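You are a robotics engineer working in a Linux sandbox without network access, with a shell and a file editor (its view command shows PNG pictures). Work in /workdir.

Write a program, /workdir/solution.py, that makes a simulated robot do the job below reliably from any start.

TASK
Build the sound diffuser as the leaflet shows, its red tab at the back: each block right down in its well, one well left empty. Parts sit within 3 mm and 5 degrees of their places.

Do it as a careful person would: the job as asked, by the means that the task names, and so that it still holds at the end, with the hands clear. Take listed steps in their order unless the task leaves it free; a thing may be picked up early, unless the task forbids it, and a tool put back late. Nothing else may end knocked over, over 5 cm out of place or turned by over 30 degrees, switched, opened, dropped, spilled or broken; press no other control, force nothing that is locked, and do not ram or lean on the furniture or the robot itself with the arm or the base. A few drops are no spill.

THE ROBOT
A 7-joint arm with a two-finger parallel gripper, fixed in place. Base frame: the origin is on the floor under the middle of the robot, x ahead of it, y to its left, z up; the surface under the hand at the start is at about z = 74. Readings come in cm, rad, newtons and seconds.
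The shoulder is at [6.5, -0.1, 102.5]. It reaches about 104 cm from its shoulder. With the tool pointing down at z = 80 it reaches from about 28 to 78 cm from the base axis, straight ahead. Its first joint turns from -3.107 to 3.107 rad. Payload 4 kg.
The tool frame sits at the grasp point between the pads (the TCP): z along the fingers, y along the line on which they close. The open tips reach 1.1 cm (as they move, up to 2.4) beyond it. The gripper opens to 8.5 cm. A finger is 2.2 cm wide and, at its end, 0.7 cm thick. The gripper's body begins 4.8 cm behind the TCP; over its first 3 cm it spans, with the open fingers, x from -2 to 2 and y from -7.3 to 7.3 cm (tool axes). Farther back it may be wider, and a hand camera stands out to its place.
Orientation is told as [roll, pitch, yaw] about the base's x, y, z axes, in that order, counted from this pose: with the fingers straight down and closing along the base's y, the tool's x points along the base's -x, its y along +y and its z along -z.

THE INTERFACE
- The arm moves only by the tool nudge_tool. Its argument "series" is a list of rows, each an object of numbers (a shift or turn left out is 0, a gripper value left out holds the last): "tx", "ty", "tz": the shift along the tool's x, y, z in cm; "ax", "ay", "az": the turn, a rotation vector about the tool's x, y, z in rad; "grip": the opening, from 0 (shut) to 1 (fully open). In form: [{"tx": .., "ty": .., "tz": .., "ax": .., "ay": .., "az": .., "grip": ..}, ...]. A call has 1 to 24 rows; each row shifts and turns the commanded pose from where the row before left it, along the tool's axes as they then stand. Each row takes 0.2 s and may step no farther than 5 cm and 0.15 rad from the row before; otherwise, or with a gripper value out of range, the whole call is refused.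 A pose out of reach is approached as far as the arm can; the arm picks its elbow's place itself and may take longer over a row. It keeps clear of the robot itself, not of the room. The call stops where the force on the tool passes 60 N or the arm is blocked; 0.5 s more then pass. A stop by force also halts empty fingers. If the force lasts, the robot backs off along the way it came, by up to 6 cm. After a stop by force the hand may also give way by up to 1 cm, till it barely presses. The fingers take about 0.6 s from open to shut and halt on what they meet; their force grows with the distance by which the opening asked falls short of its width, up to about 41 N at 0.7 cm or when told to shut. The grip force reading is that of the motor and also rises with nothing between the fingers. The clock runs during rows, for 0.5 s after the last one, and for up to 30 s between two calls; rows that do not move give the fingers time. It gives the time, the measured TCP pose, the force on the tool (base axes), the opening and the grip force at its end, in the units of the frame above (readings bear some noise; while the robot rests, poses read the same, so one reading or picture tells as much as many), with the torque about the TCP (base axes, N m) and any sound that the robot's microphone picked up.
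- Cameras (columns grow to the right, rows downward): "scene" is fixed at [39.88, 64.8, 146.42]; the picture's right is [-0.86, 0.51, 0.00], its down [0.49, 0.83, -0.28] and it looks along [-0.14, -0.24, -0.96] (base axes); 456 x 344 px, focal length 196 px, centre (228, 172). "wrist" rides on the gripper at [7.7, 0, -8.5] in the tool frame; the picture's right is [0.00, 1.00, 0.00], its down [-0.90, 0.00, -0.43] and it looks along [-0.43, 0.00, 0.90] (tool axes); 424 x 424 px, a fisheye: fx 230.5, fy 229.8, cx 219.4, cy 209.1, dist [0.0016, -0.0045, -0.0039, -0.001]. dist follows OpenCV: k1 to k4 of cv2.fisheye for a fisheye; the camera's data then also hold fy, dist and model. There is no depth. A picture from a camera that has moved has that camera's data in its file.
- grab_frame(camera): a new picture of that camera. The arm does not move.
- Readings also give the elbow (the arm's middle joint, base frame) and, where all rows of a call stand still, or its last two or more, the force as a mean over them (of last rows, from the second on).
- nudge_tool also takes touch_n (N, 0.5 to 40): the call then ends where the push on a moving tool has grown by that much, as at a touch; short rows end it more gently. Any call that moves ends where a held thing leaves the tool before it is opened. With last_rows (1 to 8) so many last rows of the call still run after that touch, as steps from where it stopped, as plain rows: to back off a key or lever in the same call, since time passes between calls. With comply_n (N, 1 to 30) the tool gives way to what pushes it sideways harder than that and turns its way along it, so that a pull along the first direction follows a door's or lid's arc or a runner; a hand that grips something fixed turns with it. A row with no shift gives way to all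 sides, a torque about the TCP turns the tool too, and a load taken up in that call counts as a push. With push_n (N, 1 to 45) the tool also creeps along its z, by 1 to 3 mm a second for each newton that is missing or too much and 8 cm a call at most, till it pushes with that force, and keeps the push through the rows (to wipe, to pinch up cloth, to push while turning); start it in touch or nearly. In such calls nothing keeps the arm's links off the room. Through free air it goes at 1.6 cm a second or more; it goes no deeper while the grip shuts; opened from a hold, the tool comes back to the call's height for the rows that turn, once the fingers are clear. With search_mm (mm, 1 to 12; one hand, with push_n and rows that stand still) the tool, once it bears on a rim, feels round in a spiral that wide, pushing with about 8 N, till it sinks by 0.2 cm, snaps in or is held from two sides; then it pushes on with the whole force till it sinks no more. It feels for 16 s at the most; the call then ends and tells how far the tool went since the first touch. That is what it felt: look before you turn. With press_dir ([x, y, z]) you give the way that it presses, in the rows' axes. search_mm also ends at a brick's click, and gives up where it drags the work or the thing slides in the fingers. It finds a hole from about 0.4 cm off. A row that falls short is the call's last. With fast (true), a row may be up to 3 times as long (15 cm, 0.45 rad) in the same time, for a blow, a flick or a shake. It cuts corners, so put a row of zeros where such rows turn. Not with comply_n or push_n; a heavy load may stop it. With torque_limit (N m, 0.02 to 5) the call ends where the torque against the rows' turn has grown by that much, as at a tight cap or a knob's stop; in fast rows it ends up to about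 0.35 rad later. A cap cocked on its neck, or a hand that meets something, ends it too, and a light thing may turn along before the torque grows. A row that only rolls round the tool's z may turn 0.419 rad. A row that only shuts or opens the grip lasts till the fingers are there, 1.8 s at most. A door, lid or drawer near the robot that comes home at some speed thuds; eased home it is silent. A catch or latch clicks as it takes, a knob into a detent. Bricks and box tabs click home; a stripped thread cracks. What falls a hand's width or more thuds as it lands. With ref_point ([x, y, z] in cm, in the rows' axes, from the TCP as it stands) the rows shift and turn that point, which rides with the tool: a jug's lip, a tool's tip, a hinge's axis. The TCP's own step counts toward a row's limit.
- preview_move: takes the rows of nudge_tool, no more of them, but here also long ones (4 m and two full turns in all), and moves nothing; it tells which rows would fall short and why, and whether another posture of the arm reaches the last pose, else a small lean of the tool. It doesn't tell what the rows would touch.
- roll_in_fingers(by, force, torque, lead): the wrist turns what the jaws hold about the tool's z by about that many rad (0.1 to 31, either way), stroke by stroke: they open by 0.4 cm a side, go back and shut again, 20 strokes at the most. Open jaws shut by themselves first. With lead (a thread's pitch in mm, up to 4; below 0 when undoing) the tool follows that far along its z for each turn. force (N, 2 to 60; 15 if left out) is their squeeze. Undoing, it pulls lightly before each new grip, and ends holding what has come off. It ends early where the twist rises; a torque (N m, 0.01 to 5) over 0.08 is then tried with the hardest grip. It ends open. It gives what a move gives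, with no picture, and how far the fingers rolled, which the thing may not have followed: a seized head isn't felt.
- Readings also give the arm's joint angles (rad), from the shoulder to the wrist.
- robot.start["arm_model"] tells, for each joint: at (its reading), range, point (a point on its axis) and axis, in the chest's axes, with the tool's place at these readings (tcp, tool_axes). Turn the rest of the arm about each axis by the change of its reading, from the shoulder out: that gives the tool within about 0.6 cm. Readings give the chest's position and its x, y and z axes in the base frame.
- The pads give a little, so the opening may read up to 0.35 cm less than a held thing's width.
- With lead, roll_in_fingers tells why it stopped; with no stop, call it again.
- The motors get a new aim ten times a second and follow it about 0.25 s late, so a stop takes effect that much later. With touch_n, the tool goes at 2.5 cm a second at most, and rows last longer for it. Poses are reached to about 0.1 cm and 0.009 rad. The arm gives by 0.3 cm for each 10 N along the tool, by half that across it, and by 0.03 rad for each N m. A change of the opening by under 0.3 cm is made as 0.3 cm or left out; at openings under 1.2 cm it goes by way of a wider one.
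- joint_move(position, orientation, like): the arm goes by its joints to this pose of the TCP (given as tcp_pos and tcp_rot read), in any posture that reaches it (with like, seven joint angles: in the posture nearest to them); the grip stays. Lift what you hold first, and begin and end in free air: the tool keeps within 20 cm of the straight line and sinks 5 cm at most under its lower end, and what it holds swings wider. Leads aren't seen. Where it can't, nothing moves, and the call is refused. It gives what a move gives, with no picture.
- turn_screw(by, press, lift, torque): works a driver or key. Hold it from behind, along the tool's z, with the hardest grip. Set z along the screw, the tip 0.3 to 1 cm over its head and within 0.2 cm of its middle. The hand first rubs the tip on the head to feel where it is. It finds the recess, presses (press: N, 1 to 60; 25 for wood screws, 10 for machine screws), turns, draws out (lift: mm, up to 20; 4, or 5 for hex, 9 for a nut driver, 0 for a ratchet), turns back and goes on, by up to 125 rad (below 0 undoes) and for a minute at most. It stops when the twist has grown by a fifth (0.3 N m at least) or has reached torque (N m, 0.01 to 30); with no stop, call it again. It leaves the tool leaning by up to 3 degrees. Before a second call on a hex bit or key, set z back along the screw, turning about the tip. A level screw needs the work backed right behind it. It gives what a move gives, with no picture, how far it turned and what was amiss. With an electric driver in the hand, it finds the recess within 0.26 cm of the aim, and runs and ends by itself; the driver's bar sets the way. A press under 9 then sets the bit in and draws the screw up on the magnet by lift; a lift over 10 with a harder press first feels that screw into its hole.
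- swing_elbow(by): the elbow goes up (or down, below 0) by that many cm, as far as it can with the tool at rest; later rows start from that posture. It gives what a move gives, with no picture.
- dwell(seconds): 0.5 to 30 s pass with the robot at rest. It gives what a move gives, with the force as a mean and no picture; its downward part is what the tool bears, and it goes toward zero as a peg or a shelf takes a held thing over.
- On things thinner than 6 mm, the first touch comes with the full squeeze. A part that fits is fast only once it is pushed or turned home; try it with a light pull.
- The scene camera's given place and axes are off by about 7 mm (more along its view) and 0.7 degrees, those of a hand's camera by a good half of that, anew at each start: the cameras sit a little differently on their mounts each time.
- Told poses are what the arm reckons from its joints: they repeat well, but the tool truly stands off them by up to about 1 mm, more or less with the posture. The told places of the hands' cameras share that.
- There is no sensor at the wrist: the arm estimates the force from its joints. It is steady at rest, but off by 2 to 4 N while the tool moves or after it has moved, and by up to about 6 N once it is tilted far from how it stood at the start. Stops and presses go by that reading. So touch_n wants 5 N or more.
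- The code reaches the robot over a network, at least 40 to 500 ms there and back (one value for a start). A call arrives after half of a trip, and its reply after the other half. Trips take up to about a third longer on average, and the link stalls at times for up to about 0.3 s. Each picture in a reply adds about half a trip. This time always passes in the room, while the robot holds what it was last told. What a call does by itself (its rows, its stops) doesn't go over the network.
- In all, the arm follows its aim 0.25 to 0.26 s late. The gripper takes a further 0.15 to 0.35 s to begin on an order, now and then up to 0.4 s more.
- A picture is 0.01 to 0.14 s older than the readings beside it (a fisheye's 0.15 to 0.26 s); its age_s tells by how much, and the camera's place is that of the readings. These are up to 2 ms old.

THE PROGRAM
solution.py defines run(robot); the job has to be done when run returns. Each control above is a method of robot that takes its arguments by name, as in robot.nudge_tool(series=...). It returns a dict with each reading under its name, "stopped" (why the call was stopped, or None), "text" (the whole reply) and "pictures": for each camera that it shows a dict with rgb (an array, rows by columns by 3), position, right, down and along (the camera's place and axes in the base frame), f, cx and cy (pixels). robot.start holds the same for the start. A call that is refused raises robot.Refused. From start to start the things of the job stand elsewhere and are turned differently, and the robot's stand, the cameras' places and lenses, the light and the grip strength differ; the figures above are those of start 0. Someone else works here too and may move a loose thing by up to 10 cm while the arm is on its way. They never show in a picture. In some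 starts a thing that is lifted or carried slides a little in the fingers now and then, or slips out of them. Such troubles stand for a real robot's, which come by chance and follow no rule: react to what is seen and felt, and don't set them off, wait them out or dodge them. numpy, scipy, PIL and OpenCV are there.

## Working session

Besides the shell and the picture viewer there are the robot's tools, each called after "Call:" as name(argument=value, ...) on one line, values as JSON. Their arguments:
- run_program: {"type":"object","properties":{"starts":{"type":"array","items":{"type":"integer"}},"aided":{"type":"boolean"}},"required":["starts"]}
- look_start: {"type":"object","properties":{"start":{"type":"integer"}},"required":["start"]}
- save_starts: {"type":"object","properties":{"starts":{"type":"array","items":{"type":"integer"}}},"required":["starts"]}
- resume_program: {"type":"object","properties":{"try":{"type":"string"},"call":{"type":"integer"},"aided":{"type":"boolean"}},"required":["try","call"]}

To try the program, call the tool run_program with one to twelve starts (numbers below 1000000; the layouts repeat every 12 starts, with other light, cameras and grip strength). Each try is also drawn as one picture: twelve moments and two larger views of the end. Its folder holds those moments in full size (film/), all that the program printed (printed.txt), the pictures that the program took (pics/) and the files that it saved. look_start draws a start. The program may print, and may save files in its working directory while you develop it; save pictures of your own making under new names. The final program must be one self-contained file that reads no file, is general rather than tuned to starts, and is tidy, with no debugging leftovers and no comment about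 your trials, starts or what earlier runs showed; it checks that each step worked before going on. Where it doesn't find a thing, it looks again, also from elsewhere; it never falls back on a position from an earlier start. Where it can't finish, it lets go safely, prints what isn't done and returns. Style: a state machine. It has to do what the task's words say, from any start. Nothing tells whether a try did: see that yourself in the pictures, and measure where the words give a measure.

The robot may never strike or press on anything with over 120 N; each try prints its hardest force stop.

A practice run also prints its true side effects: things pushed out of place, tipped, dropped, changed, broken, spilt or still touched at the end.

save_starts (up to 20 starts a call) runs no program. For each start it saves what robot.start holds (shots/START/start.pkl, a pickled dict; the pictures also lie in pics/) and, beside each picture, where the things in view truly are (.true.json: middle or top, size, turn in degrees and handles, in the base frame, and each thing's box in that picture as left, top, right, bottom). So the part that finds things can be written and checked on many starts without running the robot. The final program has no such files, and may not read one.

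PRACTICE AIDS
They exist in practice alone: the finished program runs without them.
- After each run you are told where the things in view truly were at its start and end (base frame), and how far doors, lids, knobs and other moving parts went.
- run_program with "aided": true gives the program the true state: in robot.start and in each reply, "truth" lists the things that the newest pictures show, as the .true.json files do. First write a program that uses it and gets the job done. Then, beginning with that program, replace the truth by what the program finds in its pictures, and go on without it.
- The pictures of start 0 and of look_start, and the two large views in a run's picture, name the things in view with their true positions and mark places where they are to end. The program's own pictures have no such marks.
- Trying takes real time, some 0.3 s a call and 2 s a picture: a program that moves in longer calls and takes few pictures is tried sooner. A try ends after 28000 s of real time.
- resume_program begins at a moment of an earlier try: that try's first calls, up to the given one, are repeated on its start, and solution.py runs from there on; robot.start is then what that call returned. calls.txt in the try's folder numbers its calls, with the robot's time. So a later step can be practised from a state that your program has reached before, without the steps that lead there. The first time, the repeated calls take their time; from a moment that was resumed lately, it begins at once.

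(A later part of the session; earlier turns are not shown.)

View /workdir/v/a.png

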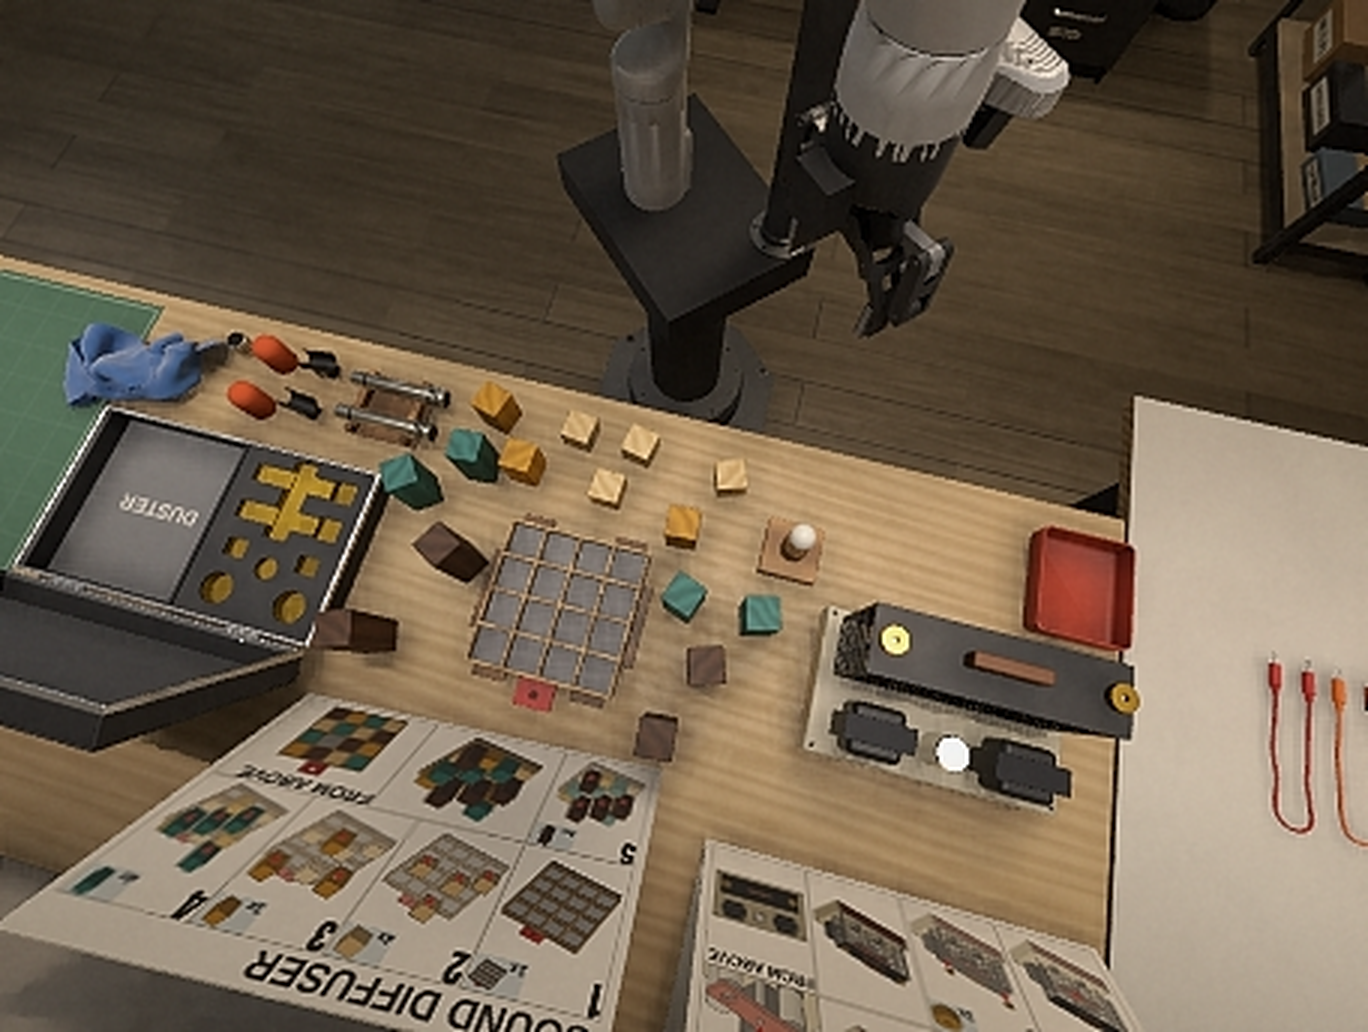

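View /workdir/v/b.png

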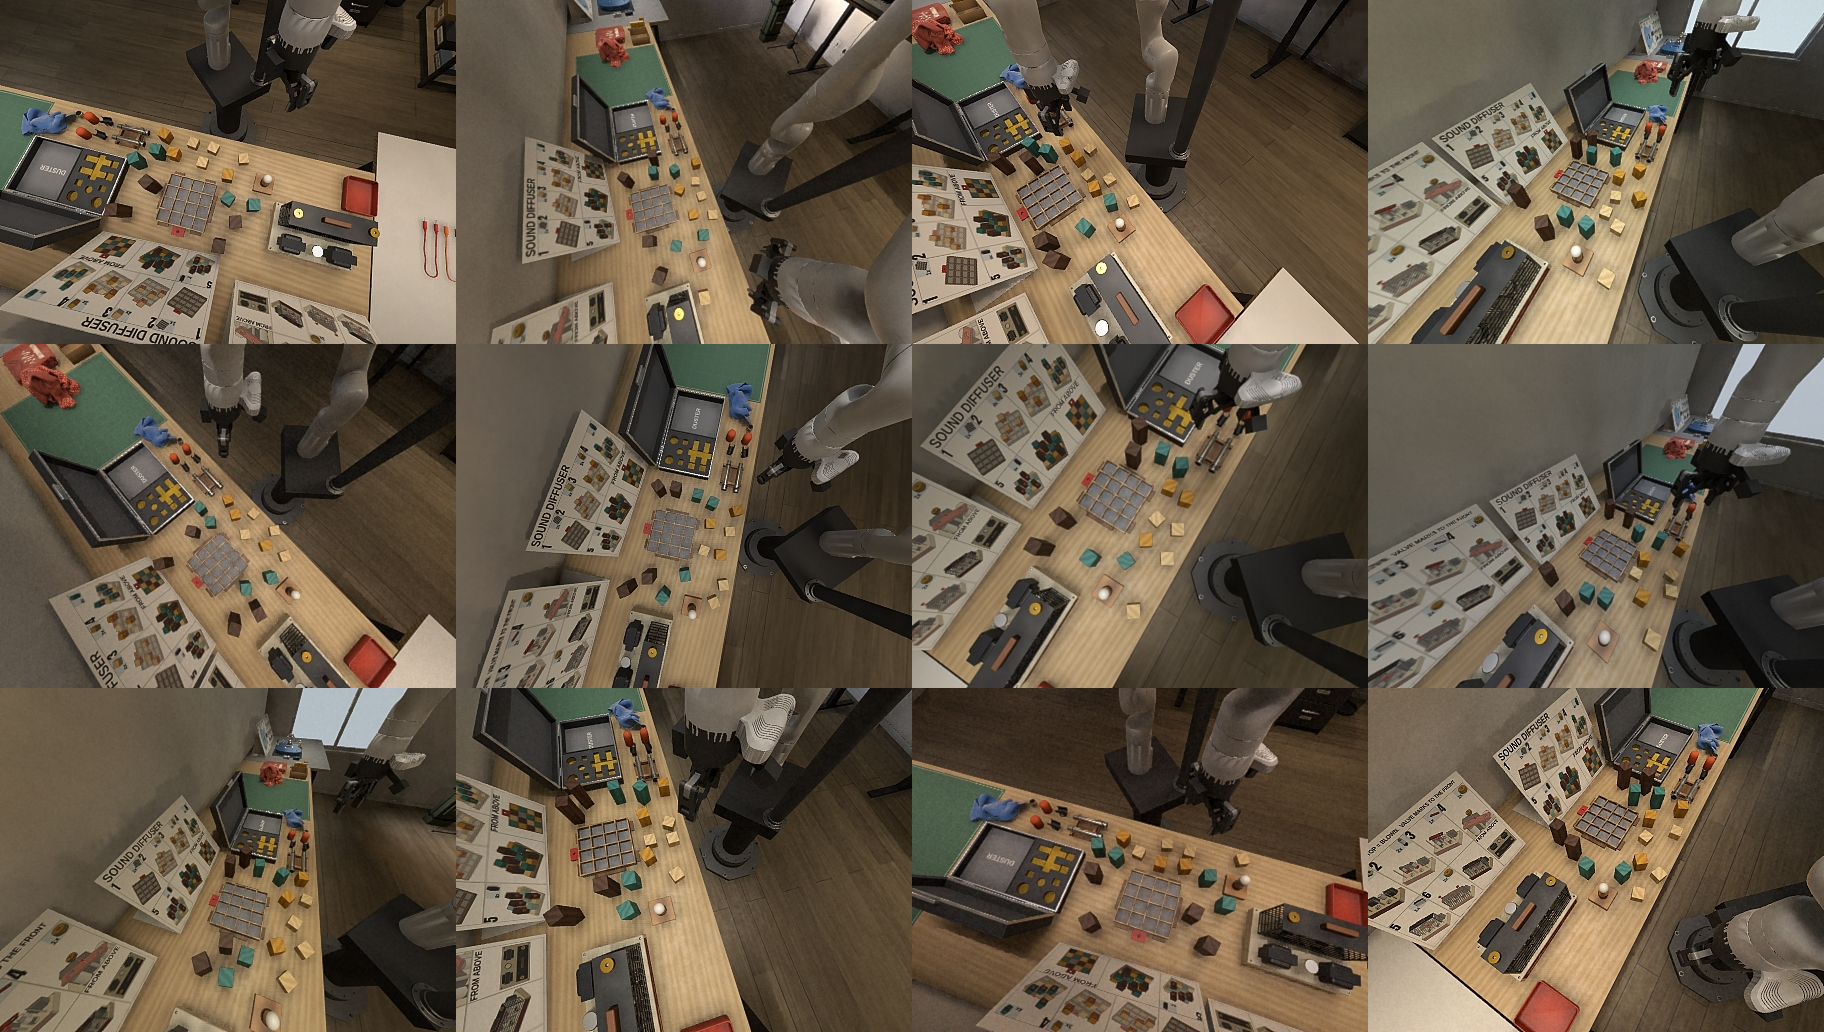

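View /workdir/v/c.png

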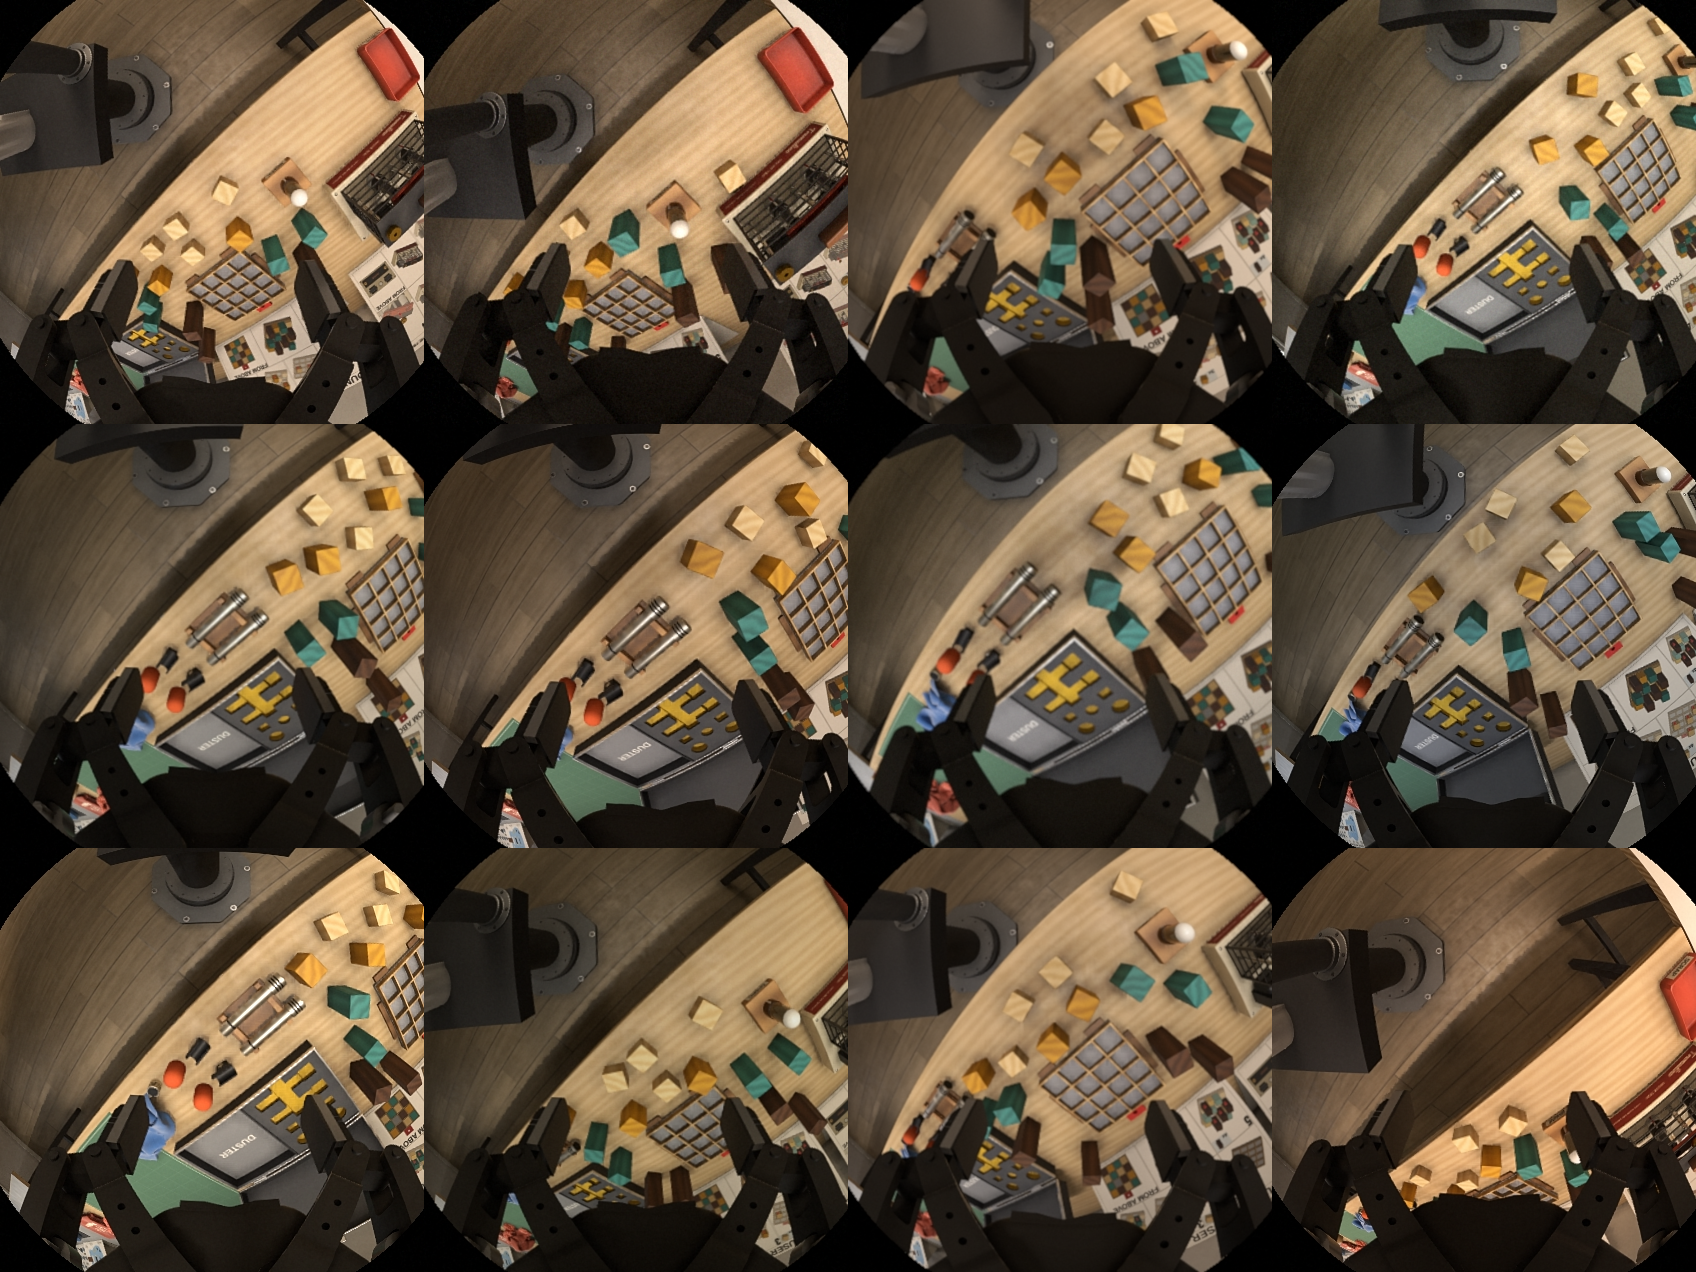

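```bash
cd /workdir; python3 -c "
import json,pickle
for i in range(12):
    d=pickle.load(open(f'shots/{i}/start.pkl','rb'))
    print(i,d['tcp_pos'],d['tcp_rot'],d['joint angles'],d['chest position'],d['pictures']['scene']['position'],d['pictures']['scene']['f'],d['pictures']['wrist']['f'],d['pictures']['wrist']['cx'],d['pictures']['wrist']['cy'])
    t=json.load(open(f'shots/{i}/pics/000_scene.true.json'))
    for x in sorted(t['things'],key=lambda x:(x['name'],x['size'][2])): print('   ',x['name'],x['centre'],x['size'],x['yaw'],x['foot_top_z'])
" | head -230
```

```text
0 [14.2, 45.04, 107.83] [0.0, 0.0, 0.0] [1.405, 0.351, 0.024, 1.321, -0.009, 1.47, 1.761] [0.01, 0.0, 102.51] [ 39.88  64.8  146.42] 196.0 230.5 219.4 209.1
    diffuser block [35.7, 39.8, 75.7] [3.8, 3.8, 3.4] 133.0 [74.0, 77.4]
    diffuser block [34.9, 30.9, 75.7] [3.8, 3.8, 3.4] -52.0 [74.0, 77.4]
    diffuser block [29.2, 36.8, 75.7] [3.8, 3.8, 3.4] -56.0 [74.0, 77.4]
    diffuser block [21.6, 46.4, 75.7] [3.8, 3.8, 3.4] 64.0 [74.0, 77.4]
    diffuser block [43.2, 31.7, 76.9] [3.8, 3.8, 5.8] -138.0 [74.0, 79.8]
    diffuser block [30.3, 49.2, 76.9] [3.8, 3.8, 5.8] -41.0 [74.0, 79.8]
    diffuser block [42.7, 23.2, 76.9] [3.8, 3.8, 5.8] 119.0 [74.0, 79.8]
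    diffuser block [56.0, 27.8, 78.1] [3.8, 3.8, 8.2] -98.0 [74.0, 82.2]
    diffuser block [47.9, 28.6, 78.1] [3.8, 3.8, 8.2] -41.0 [74.0, 82.2]
    diffuser block [34.6, 56.8, 78.1] [3.8, 3.8, 8.2] 25.0 [74.0, 82.2]
    diffuser block [28.3, 63.0, 78.1] [3.8, 3.8, 8.2] 149.0 [74.0, 82.2]
    diffuser block [68.0, 41.7, 79.3] [3.8, 3.8, 10.6] 153.0 [74.0, 84.6]
    diffuser block [55.1, 38.9, 79.3] [3.8, 3.8, 10.6] 15.0 [74.0, 84.6]
    diffuser block [44.6, 68.1, 79.3] [3.8, 3.8, 10.6] -41.0 [74.0, 84.6]
    diffuser block [36.6, 64.6, 79.3] [3.8, 3.8, 10.6] 62.0 [74.0, 84.6]
    thumb nut [21.4, 71.4, 92.2] [2.5, 2.5, 1.4] -45.0 [91.5, 92.9]
1 [3.2, 45.87, 103.23] [-0.002, 0.0, -0.002] [1.613, 0.377, -0.024, 1.433, 0.01, 1.333, 1.503] [0.0, -0.02, 102.47] [ 22.16  49.7  146.46] 159.4 230.5 219.4 209.1
    diffuser block [23.9, 27.9, 75.7] [3.8, 3.8, 3.4] -43.0 [74.0, 77.4]
    diffuser block [29.6, 23.0, 75.7] [3.8, 3.8, 3.4] 30.0 [74.0, 77.4]
    diffuser block [16.1, 33.0, 75.7] [3.8, 3.8, 3.4] 32.0 [74.0, 77.4]
    diffuser block [6.7, 60.5, 75.7] [3.8, 3.8, 3.4] 39.0 [74.0, 77.4]
    diffuser block [33.7, 30.6, 76.9] [3.8, 3.8, 5.8] 95.0 [74.0, 79.8]
    diffuser block [23.4, 37.2, 76.9] [3.8, 3.8, 5.8] -49.0 [74.0, 79.8]
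    diffuser block [33.5, 14.8, 76.9] [3.8, 3.8, 5.8] -46.0 [74.0, 79.8]
    diffuser block [48.2, 29.5, 78.1] [3.8, 3.8, 8.2] -148.0 [74.0, 82.2]
    diffuser block [40.0, 24.0, 78.1] [3.8, 3.8, 8.2] -116.0 [74.0, 82.2]
    diffuser block [23.5, 51.0, 78.1] [3.8, 3.8, 8.2] 20.0 [74.0, 82.2]
    diffuser block [16.2, 42.6, 78.1] [3.8, 3.8, 8.2] -59.0 [74.0, 82.2]
    diffuser block [56.4, 38.8, 79.3] [3.8, 3.8, 10.6] -81.0 [74.0, 84.6]
    diffuser block [51.9, 23.5, 79.3] [3.8, 3.8, 10.6] 40.0 [74.0, 84.6]
    diffuser block [33.0, 54.5, 79.3] [3.8, 3.8, 10.6] 126.0 [74.0, 84.6]
    diffuser block [23.7, 61.8, 79.3] [3.8, 3.8, 10.6] -169.0 [74.0, 84.6]
    thumb nut [14.3, 64.3, 92.2] [2.5, 2.5, 1.4] -45.0 [91.5, 92.9]
2 [31.32, 28.24, 100.64] [0.0, 0.0, -0.002] [0.742, 0.218, -0.117, 1.747, 0.028, 1.178, 2.274] [0.01, -0.0, 102.49] [  5.05  64.62 146.48] 210.4 230.5 219.4 209.1
    diffuser block [28.3, 33.6, 75.7] [3.8, 3.8, 3.4] -37.0 [74.0, 77.4]
    diffuser block [30.1, 22.1, 75.7] [3.8, 3.8, 3.4] -35.0 [74.0, 77.4]
    diffuser block [20.0, 34.3, 75.7] [3.8, 3.8, 3.4] 42.0 [74.0, 77.4]
    diffuser block [10.2, 41.7, 75.7] [3.8, 3.8, 3.4] -62.0 [74.0, 77.4]
    diffuser block [33.6, 27.4, 76.9] [3.8, 3.8, 5.8] -40.0 [74.0, 79.8]
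    diffuser block [24.3, 38.9, 76.9] [3.8, 3.8, 5.8] -62.0 [74.0, 79.8]
    diffuser block [39.4, 22.3, 76.9] [3.8, 3.8, 5.8] -145.0 [74.0, 79.8]
    diffuser block [44.5, 27.4, 78.1] [3.8, 3.8, 8.2] -3.0 [74.0, 82.2]
    diffuser block [51.9, 25.2, 78.1] [3.8, 3.8, 8.2] 67.0 [74.0, 82.2]
    diffuser block [24.0, 53.2, 78.1] [3.8, 3.8, 8.2] -28.0 [74.0, 82.2]
    diffuser block [17.4, 43.8, 78.1] [3.8, 3.8, 8.2] -67.0 [74.0, 82.2]
    diffuser block [59.5, 34.2, 79.3] [3.8, 3.8, 10.6] 45.0 [74.0, 84.6]
    diffuser block [48.6, 32.7, 79.3] [3.8, 3.8, 10.6] 142.0 [74.0, 84.6]
    diffuser block [34.5, 59.0, 79.3] [3.8, 3.8, 10.6] 128.0 [74.0, 84.6]
    diffuser block [29.8, 63.6, 79.3] [3.8, 3.8, 10.6] -107.0 [74.0, 84.6]
    diffuser frame [41.6, 43.8, 75.1] [17.7, 20.9, 2.3] -45.0 [74.0, 76.3]
3 [43.88, 9.45, 108.72] [0.0, 0.0, 0.0] [-0.604, 0.442, -1.292, 1.489, 0.424, 1.527, 2.463] [-0.0, -0.01, 102.47] [  5.51  49.83 130.58] 169.5 230.5 219.4 209.1
    diffuser block [31.0, 38.1, 75.7] [3.8, 3.8, 3.4] -42.0 [74.0, 77.4]
    diffuser block [35.7, 32.4, 75.7] [3.8, 3.8, 3.4] -30.0 [74.0, 77.4]
    diffuser block [24.7, 36.4, 75.7] [3.8, 3.8, 3.4] 129.0 [74.0, 77.4]
    diffuser block [12.6, 45.1, 75.7] [3.8, 3.8, 3.4] 131.0 [74.0, 77.4]
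    diffuser block [43.1, 27.8, 76.9] [3.8, 3.8, 5.8] -49.0 [74.0, 79.8]
    diffuser block [31.4, 25.1, 76.9] [3.8, 3.8, 5.8] -2.0 [74.0, 79.8]
    diffuser block [43.5, 18.5, 76.9] [3.8, 3.8, 5.8] 110.0 [74.0, 79.8]
    diffuser block [57.6, 34.4, 78.1] [3.8, 3.8, 8.2] -40.0 [74.0, 82.2]
    diffuser block [53.2, 25.0, 78.1] [3.8, 3.8, 8.2] 6.0 [74.0, 82.2]
    diffuser block [32.9, 51.7, 78.1] [3.8, 3.8, 8.2] -133.0 [74.0, 82.2]
    diffuser block [27.0, 46.2, 78.1] [3.8, 3.8, 8.2] 117.0 [74.0, 82.2]
    diffuser block [65.5, 31.8, 79.3] [3.8, 3.8, 10.6] -3.0 [74.0, 84.6]
    diffuser block [63.4, 39.8, 79.3] [3.8, 3.8, 10.6] -138.0 [74.0, 84.6]
    diffuser block [45.3, 65.4, 79.3] [3.8, 3.8, 10.6] -38.0 [74.0, 84.6]
    diffuser block [30.5, 58.4, 79.3] [3.8, 3.8, 10.6] 175.0 [74.0, 84.6]
    pencil microphone [52.5, 6.6, 76.2] [2.5, 2.5, 13.0] -135.0 [74.8, 77.6]
4 [42.41, 17.71, 102.26] [0.0, 0.0, 0.0] [-0.047, 0.328, -0.672, 1.62, 0.211, 1.269, 2.478] [-0.01, 0.01, 102.48] [ 40.01  49.82 146.4 ] 171.1 230.5 219.4 209.1
    diffuser block [33.8, 41.4, 75.7] [3.8, 3.8, 3.4] -78.0 [74.0, 77.4]
    diffuser block [30.5, 32.5, 75.7] [3.8, 3.8, 3.4] 140.0 [74.0, 77.4]
    diffuser block [22.0, 39.2, 75.7] [3.8, 3.8, 3.4] 12.0 [74.0, 77.4]
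    diffuser block [18.0, 49.0, 75.7] [3.8, 3.8, 3.4] -160.0 [74.0, 77.4]
    diffuser block [38.1, 33.7, 76.9] [3.8, 3.8, 5.8] -74.0 [74.0, 79.8]
    diffuser block [25.9, 45.4, 76.9] [3.8, 3.8, 5.8] 23.0 [74.0, 79.8]
    diffuser block [41.4, 27.7, 76.9] [3.8, 3.8, 5.8] -156.0 [74.0, 79.8]
    diffuser block [47.7, 37.6, 78.1] [3.8, 3.8, 8.2] 97.0 [74.0, 82.2]
    diffuser block [52.2, 32.1, 78.1] [3.8, 3.8, 8.2] -45.0 [74.0, 82.2]
    diffuser block [33.2, 61.0, 78.1] [3.8, 3.8, 8.2] 97.0 [74.0, 82.2]
    diffuser block [24.2, 56.9, 78.1] [3.8, 3.8, 8.2] 107.0 [74.0, 82.2]
    diffuser block [63.7, 54.0, 79.3] [3.8, 3.8, 10.6] 111.0 [74.0, 84.6]
    diffuser block [53.9, 41.9, 79.3] [3.8, 3.8, 10.6] 83.0 [74.0, 84.6]
    diffuser block [36.8, 72.7, 79.3] [3.8, 3.8, 10.6] 167.0 [74.0, 84.6]
    diffuser block [29.0, 67.9, 79.3] [3.8, 3.8, 10.6] -58.0 [74.0, 84.6]
    pencil microphone [49.0, 17.2, 76.2] [2.5, 2.5, 13.0] -135.0 [74.8, 77.6]
5 [41.8, 19.05, 100.28] [0.0, 0.0, 0.002] [0.04, 0.335, -0.602, 1.663, 0.202, 1.206, 2.454] [0.02, 0.0, 102.49] [ 40.09  49.95 146.29] 172.7 230.5 219.4 209.1
    diffuser block [31.8, 46.0, 75.7] [3.8, 3.8, 3.4] -54.0 [74.0, 77.4]
    diffuser block [32.3, 33.1, 75.7] [3.8, 3.8, 3.4] -30.0 [74.0, 77.4]
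    diffuser block [16.8, 46.9, 75.7] [3.8, 3.8, 3.4] -116.0 [74.0, 77.4]
    diffuser block [13.5, 53.6, 75.7] [3.8, 3.8, 3.4] 170.0 [74.0, 77.4]
    diffuser block [39.3, 38.2, 76.9] [3.8, 3.8, 5.8] 56.0 [74.0, 79.8]
    diffuser block [27.1, 41.7, 76.9] [3.8, 3.8, 5.8] -35.0 [74.0, 79.8]
    diffuser block [37.8, 26.4, 76.9] [3.8, 3.8, 5.8] 161.0 [74.0, 79.8]
    diffuser block [51.4, 36.4, 78.1] [3.8, 3.8, 8.2] -49.0 [74.0, 82.2]
    diffuser block [45.5, 33.2, 78.1] [3.8, 3.8, 8.2] -57.0 [74.0, 82.2]
    diffuser block [28.5, 57.1, 78.1] [3.8, 3.8, 8.2] -22.0 [74.0, 82.2]
    diffuser block [26.5, 67.9, 78.1] [3.8, 3.8, 8.2] -76.0 [74.0, 82.2]
    diffuser block [61.7, 47.9, 79.3] [3.8, 3.8, 10.6] -174.0 [74.0, 84.6]
    diffuser block [57.8, 42.4, 79.3] [3.8, 3.8, 10.6] 131.0 [74.0, 84.6]
    diffuser block [36.0, 77.3, 79.3] [3.8, 3.8, 10.6] -100.0 [74.0, 84.6]
    diffuser block [35.2, 68.3, 79.3] [3.8, 3.8, 10.6] -31.0 [74.0, 84.6]
    pencil microphone [49.0, 17.2, 76.2] [2.5, 2.5, 13.0] -135.0 [74.8, 77.6]
6 [47.14, 27.14, 101.77] [0.002, -0.002, -0.002] [0.41, 0.478, -0.278, 1.344, 0.131, 1.335, 2.452] [0.01, -0.01, 102.47] [ 22.16  49.96 146.4 ] 230.8 230.5 219.4 209.1
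    diffuser block [33.5, 42.6, 75.7] [3.8, 3.8, 3.4] -151.0 [74.0, 77.4]
    diffuser block [28.9, 37.4, 75.7] [3.8, 3.8, 3.4] -105.0 [74.0, 77.4]
    diffuser block [21.3, 42.6, 75.7] [3.8, 3.8, 3.4] -13.0 [74.0, 77.4]
    diffuser block [9.4, 55.5, 75.7] [3.8, 3.8, 3.4] 80.0 [74.0, 77.4]
    diffuser block [42.1, 36.5, 76.9] [3.8, 3.8, 5.8] -37.0 [74.0, 79.8]
    diffuser block [27.9, 47.5, 76.9] [3.8, 3.8, 5.8] -11.0 [74.0, 79.8]
    diffuser block [37.3, 32.5, 76.9] [3.8, 3.8, 5.8] -31.0 [74.0, 79.8]
    diffuser block [53.0, 36.1, 78.1] [3.8, 3.8, 8.2] -36.0 [74.0, 82.2]
    diffuser block [47.2, 31.8, 78.1] [3.8, 3.8, 8.2] -12.0 [74.0, 82.2]
    diffuser block [26.6, 64.0, 78.1] [3.8, 3.8, 8.2] -49.0 [74.0, 82.2]
    diffuser block [23.5, 54.3, 78.1] [3.8, 3.8, 8.2] -67.0 [74.0, 82.2]
    diffuser block [61.3, 41.3, 79.3] [3.8, 3.8, 10.6] 109.0 [74.0, 84.6]
    diffuser block [53.7, 45.1, 79.3] [3.8, 3.8, 10.6] -39.0 [74.0, 84.6]
    diffuser block [32.8, 77.2, 79.3] [3.8, 3.8, 10.6] -41.0 [74.0, 84.6]
    diffuser block [39.4, 69.3, 79.3] [3.8, 3.8, 10.6] -155.0 [74.0, 84.6]
    pencil microphone [52.5, 20.7, 76.2] [2.5, 2.5, 13.0] 45.0 [74.8, 77.6]
7 [29.74, 35.0, 105.83] [-0.002, 0.002, 0.0] [0.953, 0.279, -0.024, 1.489, 0.007, 1.375, 2.162] [-0.01, 0.01, 102.49] [  5.56  64.89 130.56] 152.8 230.5 219.4 209.1
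    diffuser block [25.9, 45.9, 75.7] [3.8, 3.8, 3.4] -44.0 [74.0, 77.4]
    diffuser block [23.3, 33.1, 75.7] [3.8, 3.8, 3.4] 33.0 [74.0, 77.4]
    diffuser block [17.9, 36.4, 75.7] [3.8, 3.8, 3.4] 155.0 [74.0, 77.4]
    diffuser block [7.1, 48.2, 75.7] [3.8, 3.8, 3.4] -44.0 [74.0, 77.4]
    diffuser block [30.6, 41.2, 76.9] [3.8, 3.8, 5.8] -20.0 [74.0, 79.8]
    diffuser block [17.7, 47.3, 76.9] [3.8, 3.8, 5.8] -44.0 [74.0, 79.8]
    diffuser block [32.3, 24.0, 76.9] [3.8, 3.8, 5.8] -57.0 [74.0, 79.8]
    diffuser block [42.2, 39.1, 78.1] [3.8, 3.8, 8.2] 19.0 [74.0, 82.2]
    diffuser block [37.0, 31.7, 78.1] [3.8, 3.8, 8.2] -46.0 [74.0, 82.2]
    diffuser block [21.7, 64.6, 78.1] [3.8, 3.8, 8.2] -39.0 [74.0, 82.2]
    diffuser block [19.0, 59.1, 78.1] [3.8, 3.8, 8.2] -50.0 [74.0, 82.2]
    diffuser block [58.0, 48.2, 79.3] [3.8, 3.8, 10.6] -75.0 [74.0, 84.6]
    diffuser block [50.6, 40.7, 79.3] [3.8, 3.8, 10.6] -48.0 [74.0, 84.6]
    diffuser block [29.7, 76.6, 79.3] [3.8, 3.8, 10.6] -48.0 [74.0, 84.6]
    diffuser block [19.6, 71.4, 79.3] [3.8, 3.8, 10.6] 38.0 [74.0, 84.6]
    pencil microphone [45.5, 20.7, 76.2] [2.5, 2.5, 13.0] 45.0 [74.8, 77.6]
8 [45.14, 8.87, 103.21] [0.002, 0.0, -0.002] [-0.538, 0.445, -1.115, 1.602, 0.407, 1.351, 2.51] [-0.01, 0.0, 102.49] [ 22.47  64.76 130.57] 153.4 230.5 219.4 209.1
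    diffuser block [27.1, 36.2, 75.7] [3.8, 3.8, 3.4] 22.0 [74.0, 77.4]
    diffuser block [31.5, 26.4, 75.7] [3.8, 3.8, 3.4] -58.0 [74.0, 77.4]
    diffuser block [19.5, 39.0, 75.7] [3.8, 3.8, 3.4] -90.0 [74.0, 77.4]
    diffuser block [16.0, 49.0, 75.7] [3.8, 3.8, 3.4] 95.0 [74.0, 77.4]
    diffuser block [35.0, 33.2, 76.9] [3.8, 3.8, 5.8] -170.0 [74.0, 79.8]
    diffuser block [24.2, 46.8, 76.9] [3.8, 3.8, 5.8] -18.0 [74.0, 79.8]
    diffuser block [39.1, 21.7, 76.9] [3.8, 3.8, 5.8] -128.0 [74.0, 79.8]
    diffuser block [51.1, 34.9, 78.1] [3.8, 3.8, 8.2] 146.0 [74.0, 82.2]
    diffuser block [43.4, 29.4, 78.1] [3.8, 3.8, 8.2] 7.0 [74.0, 82.2]
    diffuser block [24.3, 63.8, 78.1] [3.8, 3.8, 8.2] 57.0 [74.0, 82.2]
    diffuser block [26.1, 56.7, 78.1] [3.8, 3.8, 8.2] -45.0 [74.0, 82.2]
    diffuser block [56.4, 45.9, 79.3] [3.8, 3.8, 10.6] -44.0 [74.0, 84.6]
    diffuser block [58.0, 37.6, 79.3] [3.8, 3.8, 10.6] 104.0 [74.0, 84.6]
    diffuser block [29.7, 68.2, 79.3] [3.8, 3.8, 10.6] 86.0 [74.0, 84.6]
    diffuser block [31.3, 60.3, 79.3] [3.8, 3.8, 10.6] 146.0 [74.0, 84.6]
    pencil microphone [45.5, 13.7, 76.2] [2.5, 2.5, 13.0] -135.0 [74.8, 77.6]
9 [13.68, 43.92, 102.24] [0.002, 0.0, 0.0] [1.351, 0.351, -0.063, 1.504, 0.023, 1.285, 1.726] [-0.0, -0.02, 102.47] [  5.14  64.76 130.43] 175.4 230.5 219.4 209.1
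    blown valve [12.9, 65.3, 79.4] [3.2, 3.2, 9.2] -45.0 [74.8, 84.0]
    diffuser block [28.2, 48.0, 75.7] [3.8, 3.8, 3.4] -44.0 [74.0, 77.4]
    diffuser block [26.4, 39.0, 75.7] [3.8, 3.8, 3.4] -77.0 [74.0, 77.4]
    diffuser block [22.1, 43.6, 75.7] [3.8, 3.8, 3.4] -42.0 [74.0, 77.4]
    diffuser block [14.6, 53.7, 75.7] [3.8, 3.8, 3.4] -25.0 [74.0, 77.4]
    diffuser block [34.8, 41.9, 76.9] [3.8, 3.8, 5.8] -37.0 [74.0, 79.8]
    diffuser block [25.3, 53.4, 76.9] [3.8, 3.8, 5.8] -25.0 [74.0, 79.8]
    diffuser block [35.8, 27.2, 76.9] [3.8, 3.8, 5.8] -48.0 [74.0, 79.8]
    diffuser block [48.4, 38.7, 78.1] [3.8, 3.8, 8.2] 49.0 [74.0, 82.2]
    diffuser block [40.5, 34.3, 78.1] [3.8, 3.8, 8.2] 82.0 [74.0, 82.2]
    diffuser block [24.7, 62.5, 78.1] [3.8, 3.8, 8.2] -46.0 [74.0, 82.2]
    diffuser block [20.5, 69.9, 78.1] [3.8, 3.8, 8.2] -29.0 [74.0, 82.2]
    diffuser block [56.0, 53.1, 79.3] [3.8, 3.8, 10.6] -49.0 [74.0, 84.6]
    diffuser block [58.0, 46.3, 79.3] [3.8, 3.8, 10.6] -103.0 [74.0, 84.6]
    diffuser block [34.2, 79.5, 79.3] [3.8, 3.8, 10.6] -110.0 [74.0, 84.6]
    diffuser block [29.2, 67.5, 79.3] [3.8, 3.8, 10.6] 45.0 [74.0, 84.6]
10 [14.24, 46.23, 104.22] [0.0, 0.0, 0.002] [1.408, 0.393, 0.026, 1.375, -0.01, 1.374, 1.761] [-0.02, -0.01, 102.48] [ 39.85  64.71 146.45] 225.7 230.5 219.4 209.1
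    blown valve [2.3, 61.7, 79.4] [3.2, 3.2, 9.2] -45.0 [74.8, 84.0]
    diffuser block [24.9, 36.6, 75.7] [3.8, 3.8, 3.4] -143.0 [74.0, 77.4]
    diffuser block [14.7, 38.3, 75.7] [3.8, 3.8, 3.4] -32.0 [74.0, 77.4]
    diffuser block [9.4, 44.4, 75.7] [3.8, 3.8, 3.4] -46.0 [74.0, 77.4]
    diffuser block [-5.0, 55.1, 75.7] [3.8, 3.8, 3.4] -110.0 [74.0, 77.4]
    diffuser block [20.7, 44.0, 76.9] [3.8, 3.8, 5.8] -44.0 [74.0, 79.8]
    diffuser block [14.1, 48.5, 76.9] [3.8, 3.8, 5.8] 155.0 [74.0, 79.8]
    diffuser block [27.4, 29.8, 76.9] [3.8, 3.8, 5.8] -156.0 [74.0, 79.8]
    diffuser block [32.7, 35.7, 78.1] [3.8, 3.8, 8.2] 19.0 [74.0, 82.2]
    diffuser block [36.6, 29.8, 78.1] [3.8, 3.8, 8.2] 158.0 [74.0, 82.2]
    diffuser block [10.4, 65.2, 78.1] [3.8, 3.8, 8.2] -131.0 [74.0, 82.2]
    diffuser block [10.2, 55.6, 78.1] [3.8, 3.8, 8.2] -30.0 [74.0, 82.2]
    diffuser block [48.3, 51.5, 79.3] [3.8, 3.8, 10.6] 91.0 [74.0, 84.6]
    diffuser block [41.5, 38.0, 79.3] [3.8, 3.8, 10.6] 141.0 [74.0, 84.6]
    diffuser block [22.1, 72.0, 79.3] [3.8, 3.8, 10.6] -62.0 [74.0, 84.6]
    diffuser block [20.9, 62.8, 79.3] [3.8, 3.8, 10.6] 33.0 [74.0, 84.6]
11 [4.85, 43.56, 98.07] [0.0, 0.0, 0.0] [1.588, 0.361, -0.009, 1.63, 0.003, 1.15, 1.545] [0.0, -0.01, 102.47] [  5.35  64.91 146.42] 227.6 230.5 219.4 209.1
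    blown valve [27.1, 58.2, 79.4] [3.2, 3.2, 9.2] -45.0 [74.8, 84.0]
    diffuser block [43.8, 38.4, 75.7] [3.8, 3.8, 3.4] -58.0 [74.0, 77.4]
    diffuser block [43.4, 27.1, 75.7] [3.8, 3.8, 3.4] -41.0 [74.0, 77.4]
    diffuser block [29.3, 38.9, 75.7] [3.8, 3.8, 3.4] -156.0 [74.0, 77.4]
    diffuser block [24.7, 47.5, 75.7] [3.8, 3.8, 3.4] 62.0 [74.0, 77.4]
    diffuser block [50.7, 34.8, 76.9] [3.8, 3.8, 5.8] -26.0 [74.0, 79.8]
    diffuser block [34.7, 43.6, 76.9] [3.8, 3.8, 5.8] 174.0 [74.0, 79.8]
    diffuser block [51.9, 21.9, 76.9] [3.8, 3.8, 5.8] -108.0 [74.0, 79.8]
    diffuser block [61.6, 37.2, 78.1] [3.8, 3.8, 8.2] 73.0 [74.0, 82.2]
    diffuser block [58.3, 29.2, 78.1] [3.8, 3.8, 8.2] -103.0 [74.0, 82.2]
    diffuser block [36.2, 61.3, 78.1] [3.8, 3.8, 8.2] -50.0 [74.0, 82.2]
    diffuser block [31.8, 50.6, 78.1] [3.8, 3.8, 8.2] -63.0 [74.0, 82.2]
    diffuser block [70.8, 38.5, 79.3] [3.8, 3.8, 10.6] 18.0 [74.0, 84.6]
    diffuser block [66.0, 31.0, 79.3] [3.8, 3.8, 10.6] -155.0 [74.0, 84.6]
    diffuser block [51.1, 67.6, 79.3] [3.8, 3.8, 10.6] -137.0 [74.0, 84.6]
    diffuser block [43.9, 64.0, 79.3] [3.8, 3.8, 10.6] -37.0 [74.0, 84.6]
```

```bash
cd /workdir; python3 -c "
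from PIL import Image
c={0:(115,245),1:(130,160),2:(80,200),3:(185,150),4:(145,230),5:(175,125),6:(170,95),7:(205,160),8:(200,160),9:(65,135),10:(165,265),11:(215,85)}
W=Image.new('RGB',(450*4,450*3))
for i in range(12):
    x,y=c[i]
    W.paste(Image.open(f'shots/{i}/pics/000_scene.png').crop((x-45,y-45,x+45,y+45)).resize((450,450),Image.LANCZOS),((i%4)*450,(i//4)*450))
W.save('v/b.png')
"
```

```text
(no output)
```

View /workdir/v/b.png

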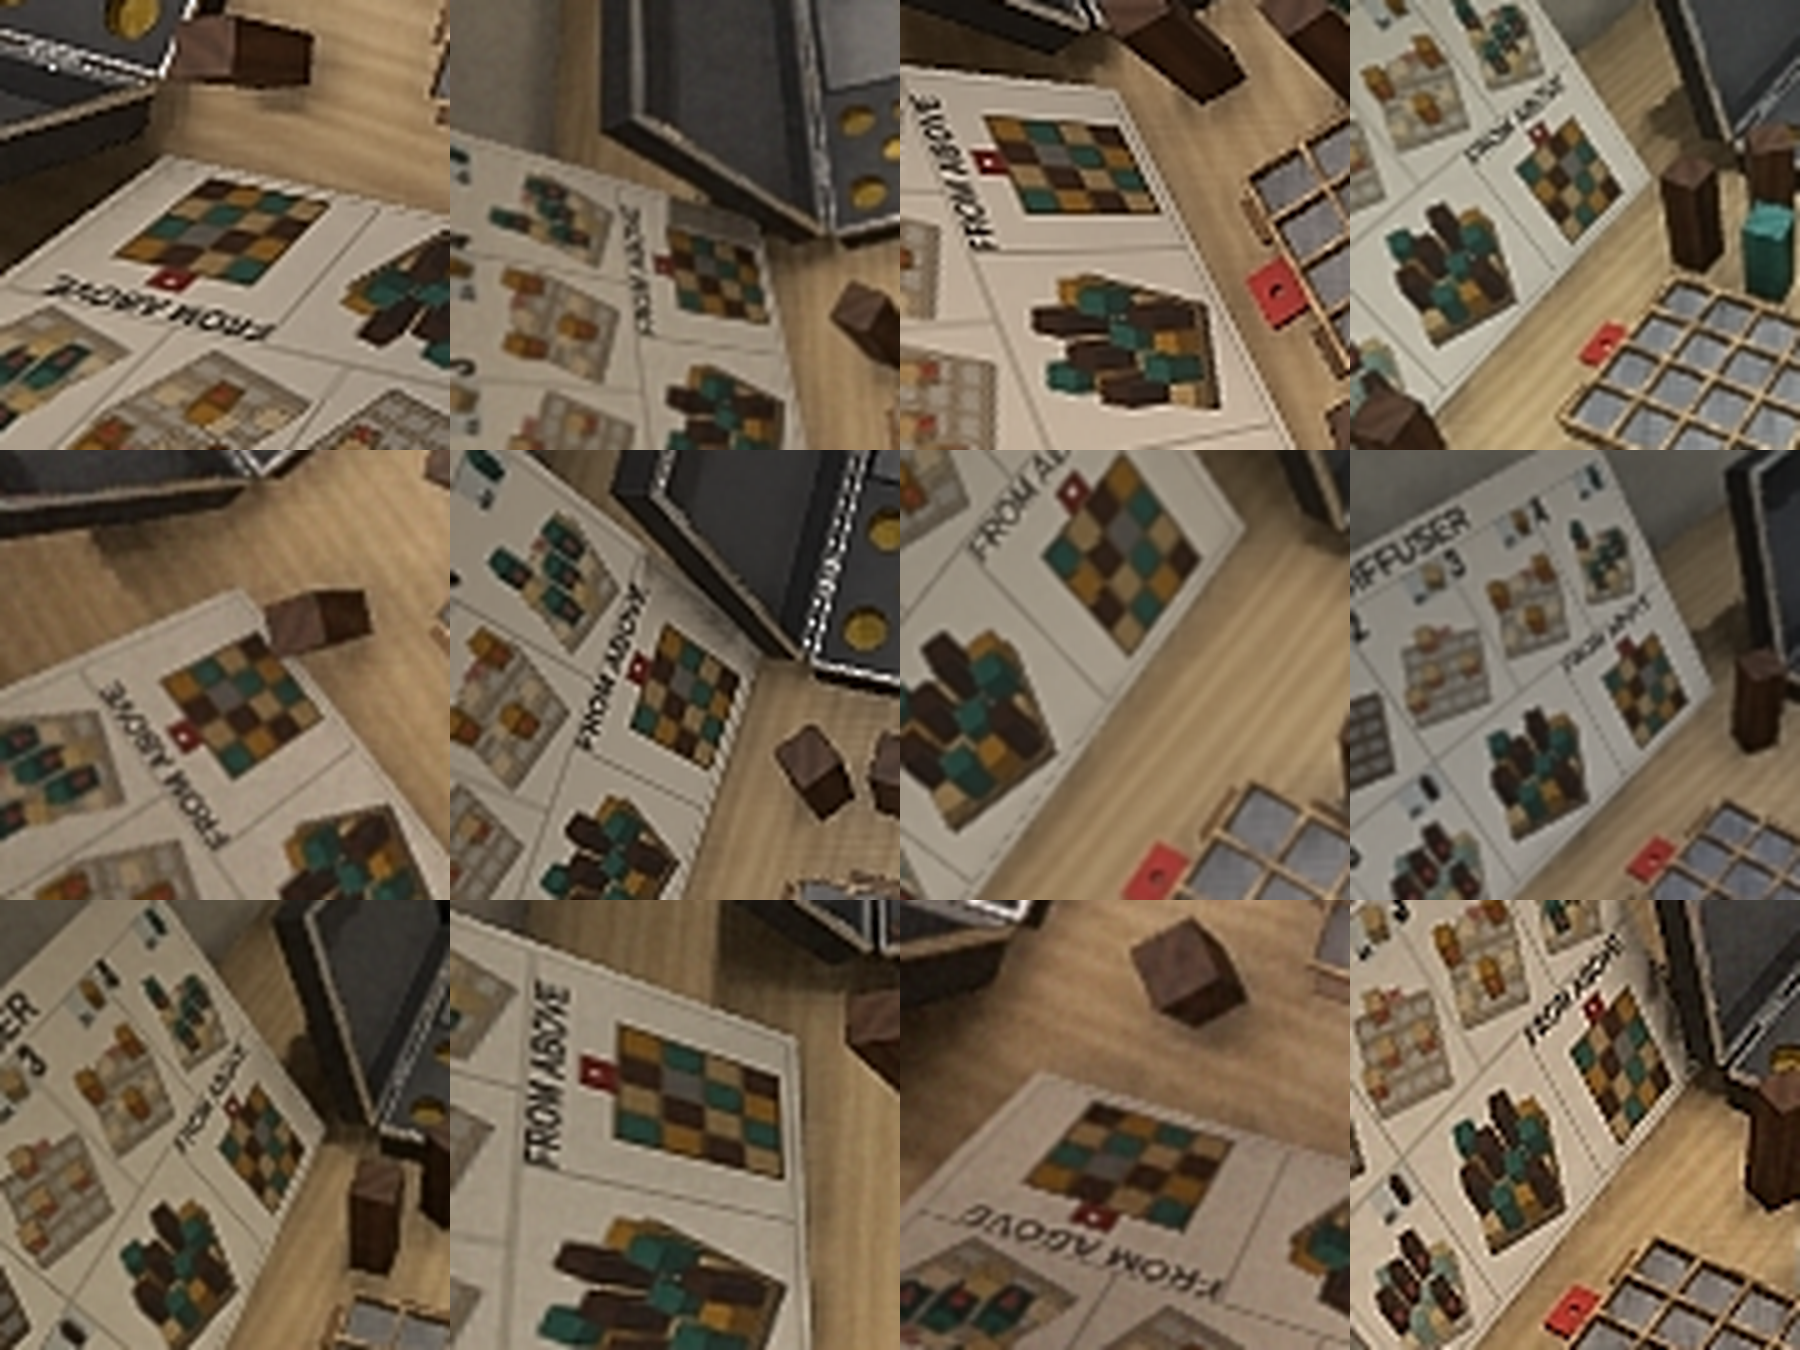

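```bash
cd /workdir; cat > solution.py <<'EOF'
import numpy as np, pickle, time
from scipy.spatial.transform import Rotation as Rot
R0=np.diag([-1.,1,-1])
def Rof(rpy): return Rot.from_euler('xyz',rpy).as_matrix()@R0
def tool(yaw,lean=0):
    # yaw: direction of the tool's x (camera side); lean: fingers point toward it
    x=np.array([np.cos(yaw),np.sin(yaw),0]); z=np.array([0,0,-1.])
    x2=x*np.cos(lean)-z*np.sin(lean); z2=z*np.cos(lean)+x*np.sin(lean)
    return np.c_[x2,np.cross(z2,x2),z2]
class A:
    def __init__(s,robot):
        s.r=robot; s.last=robot.start; s.p=np.array(s.last['tcp_pos']); s.R=Rof(s.last['tcp_rot']); s.n=0; s.log=[]
    def go(s,p,R,**k):
        p=np.array(p,float)
        rv=Rot.from_matrix(s.R.T@R).as_rotvec()
        n=int(max(1,np.ceil(np.linalg.norm(p-s.p)/4),np.ceil(np.linalg.norm(rv)/0.14)))
        rows=[];Rc=s.R;d=(p-s.p)/n
        for i in range(n):
            t=Rc.T@d; rows.append(dict(tx=t[0],ty=t[1],tz=t[2],ax=rv[0]/n,ay=rv[1]/n,az=rv[2]/n)); Rc=Rc@Rot.from_rotvec(rv/n).as_matrix()
        for i in range(0,n,24):
            s.last=s.r.nudge_tool(series=rows[i:i+24],**k)
        s.p=p;s.R=R
        print('go',p,'->',s.last['tcp_pos'],np.round(Rot.from_matrix(R.T@Rof(s.last['tcp_rot'])).as_rotvec(),4),s.last['joint angles'],s.last['stopped'],s.last['time_s'],list(s.last.get('pictures',{})))
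    def look(s):
        g=s.r.grab_frame(camera='wrist'); s.log.append(g); return g
def run(robot):
    a=A(robot)
    print([t for t in robot.start['truth'] if 'block' not in t['name']])
    c=np.array([41.6,43.8]); u=np.array([1,1])/2**.5; v=np.array([1,-1])/2**.5
    a.go([*(c-10*u),105],tool(-2.5))
    print(a.last['text']); print(a.last.keys())
    a.go([*(c-10*u),105],tool(-1.0))
    a.go([*(c-5*u),105],tool(np.pi/4,0.44)); g=a.look(); print(g['text'],g.keys())
    a.go([*(c-0*u),88],tool(np.pi/4,0.44)); a.look()
    a.go([*(c-0*u),81],tool(np.pi/4,0.44)); a.look()
    a.go([*(c+0*u),90],tool(np.pi/4,0.0)); a.look()
    a.go([*(c+8*u),95],tool(np.pi/4,1.2)); a.look()
    a.go([*(c+14*u+10*v),90],tool(np.pi/4,1.2)); a.look()
    a.go([*(c+14*u-8*v),92],tool(np.pi/4,1.2)); a.look()
    a.go([*(c+18*u-8*v),104],tool(np.pi/4,1.3)); a.look()
    a.go([*(c+18*u+8*v),104],tool(np.pi/4,1.3)); a.look()
    print(robot.preview_move(series=[dict(tz=60)])['text'])
    pickle.dump(a.log,open('log.pkl','wb'))
EOF
```

```text
(no output)
```

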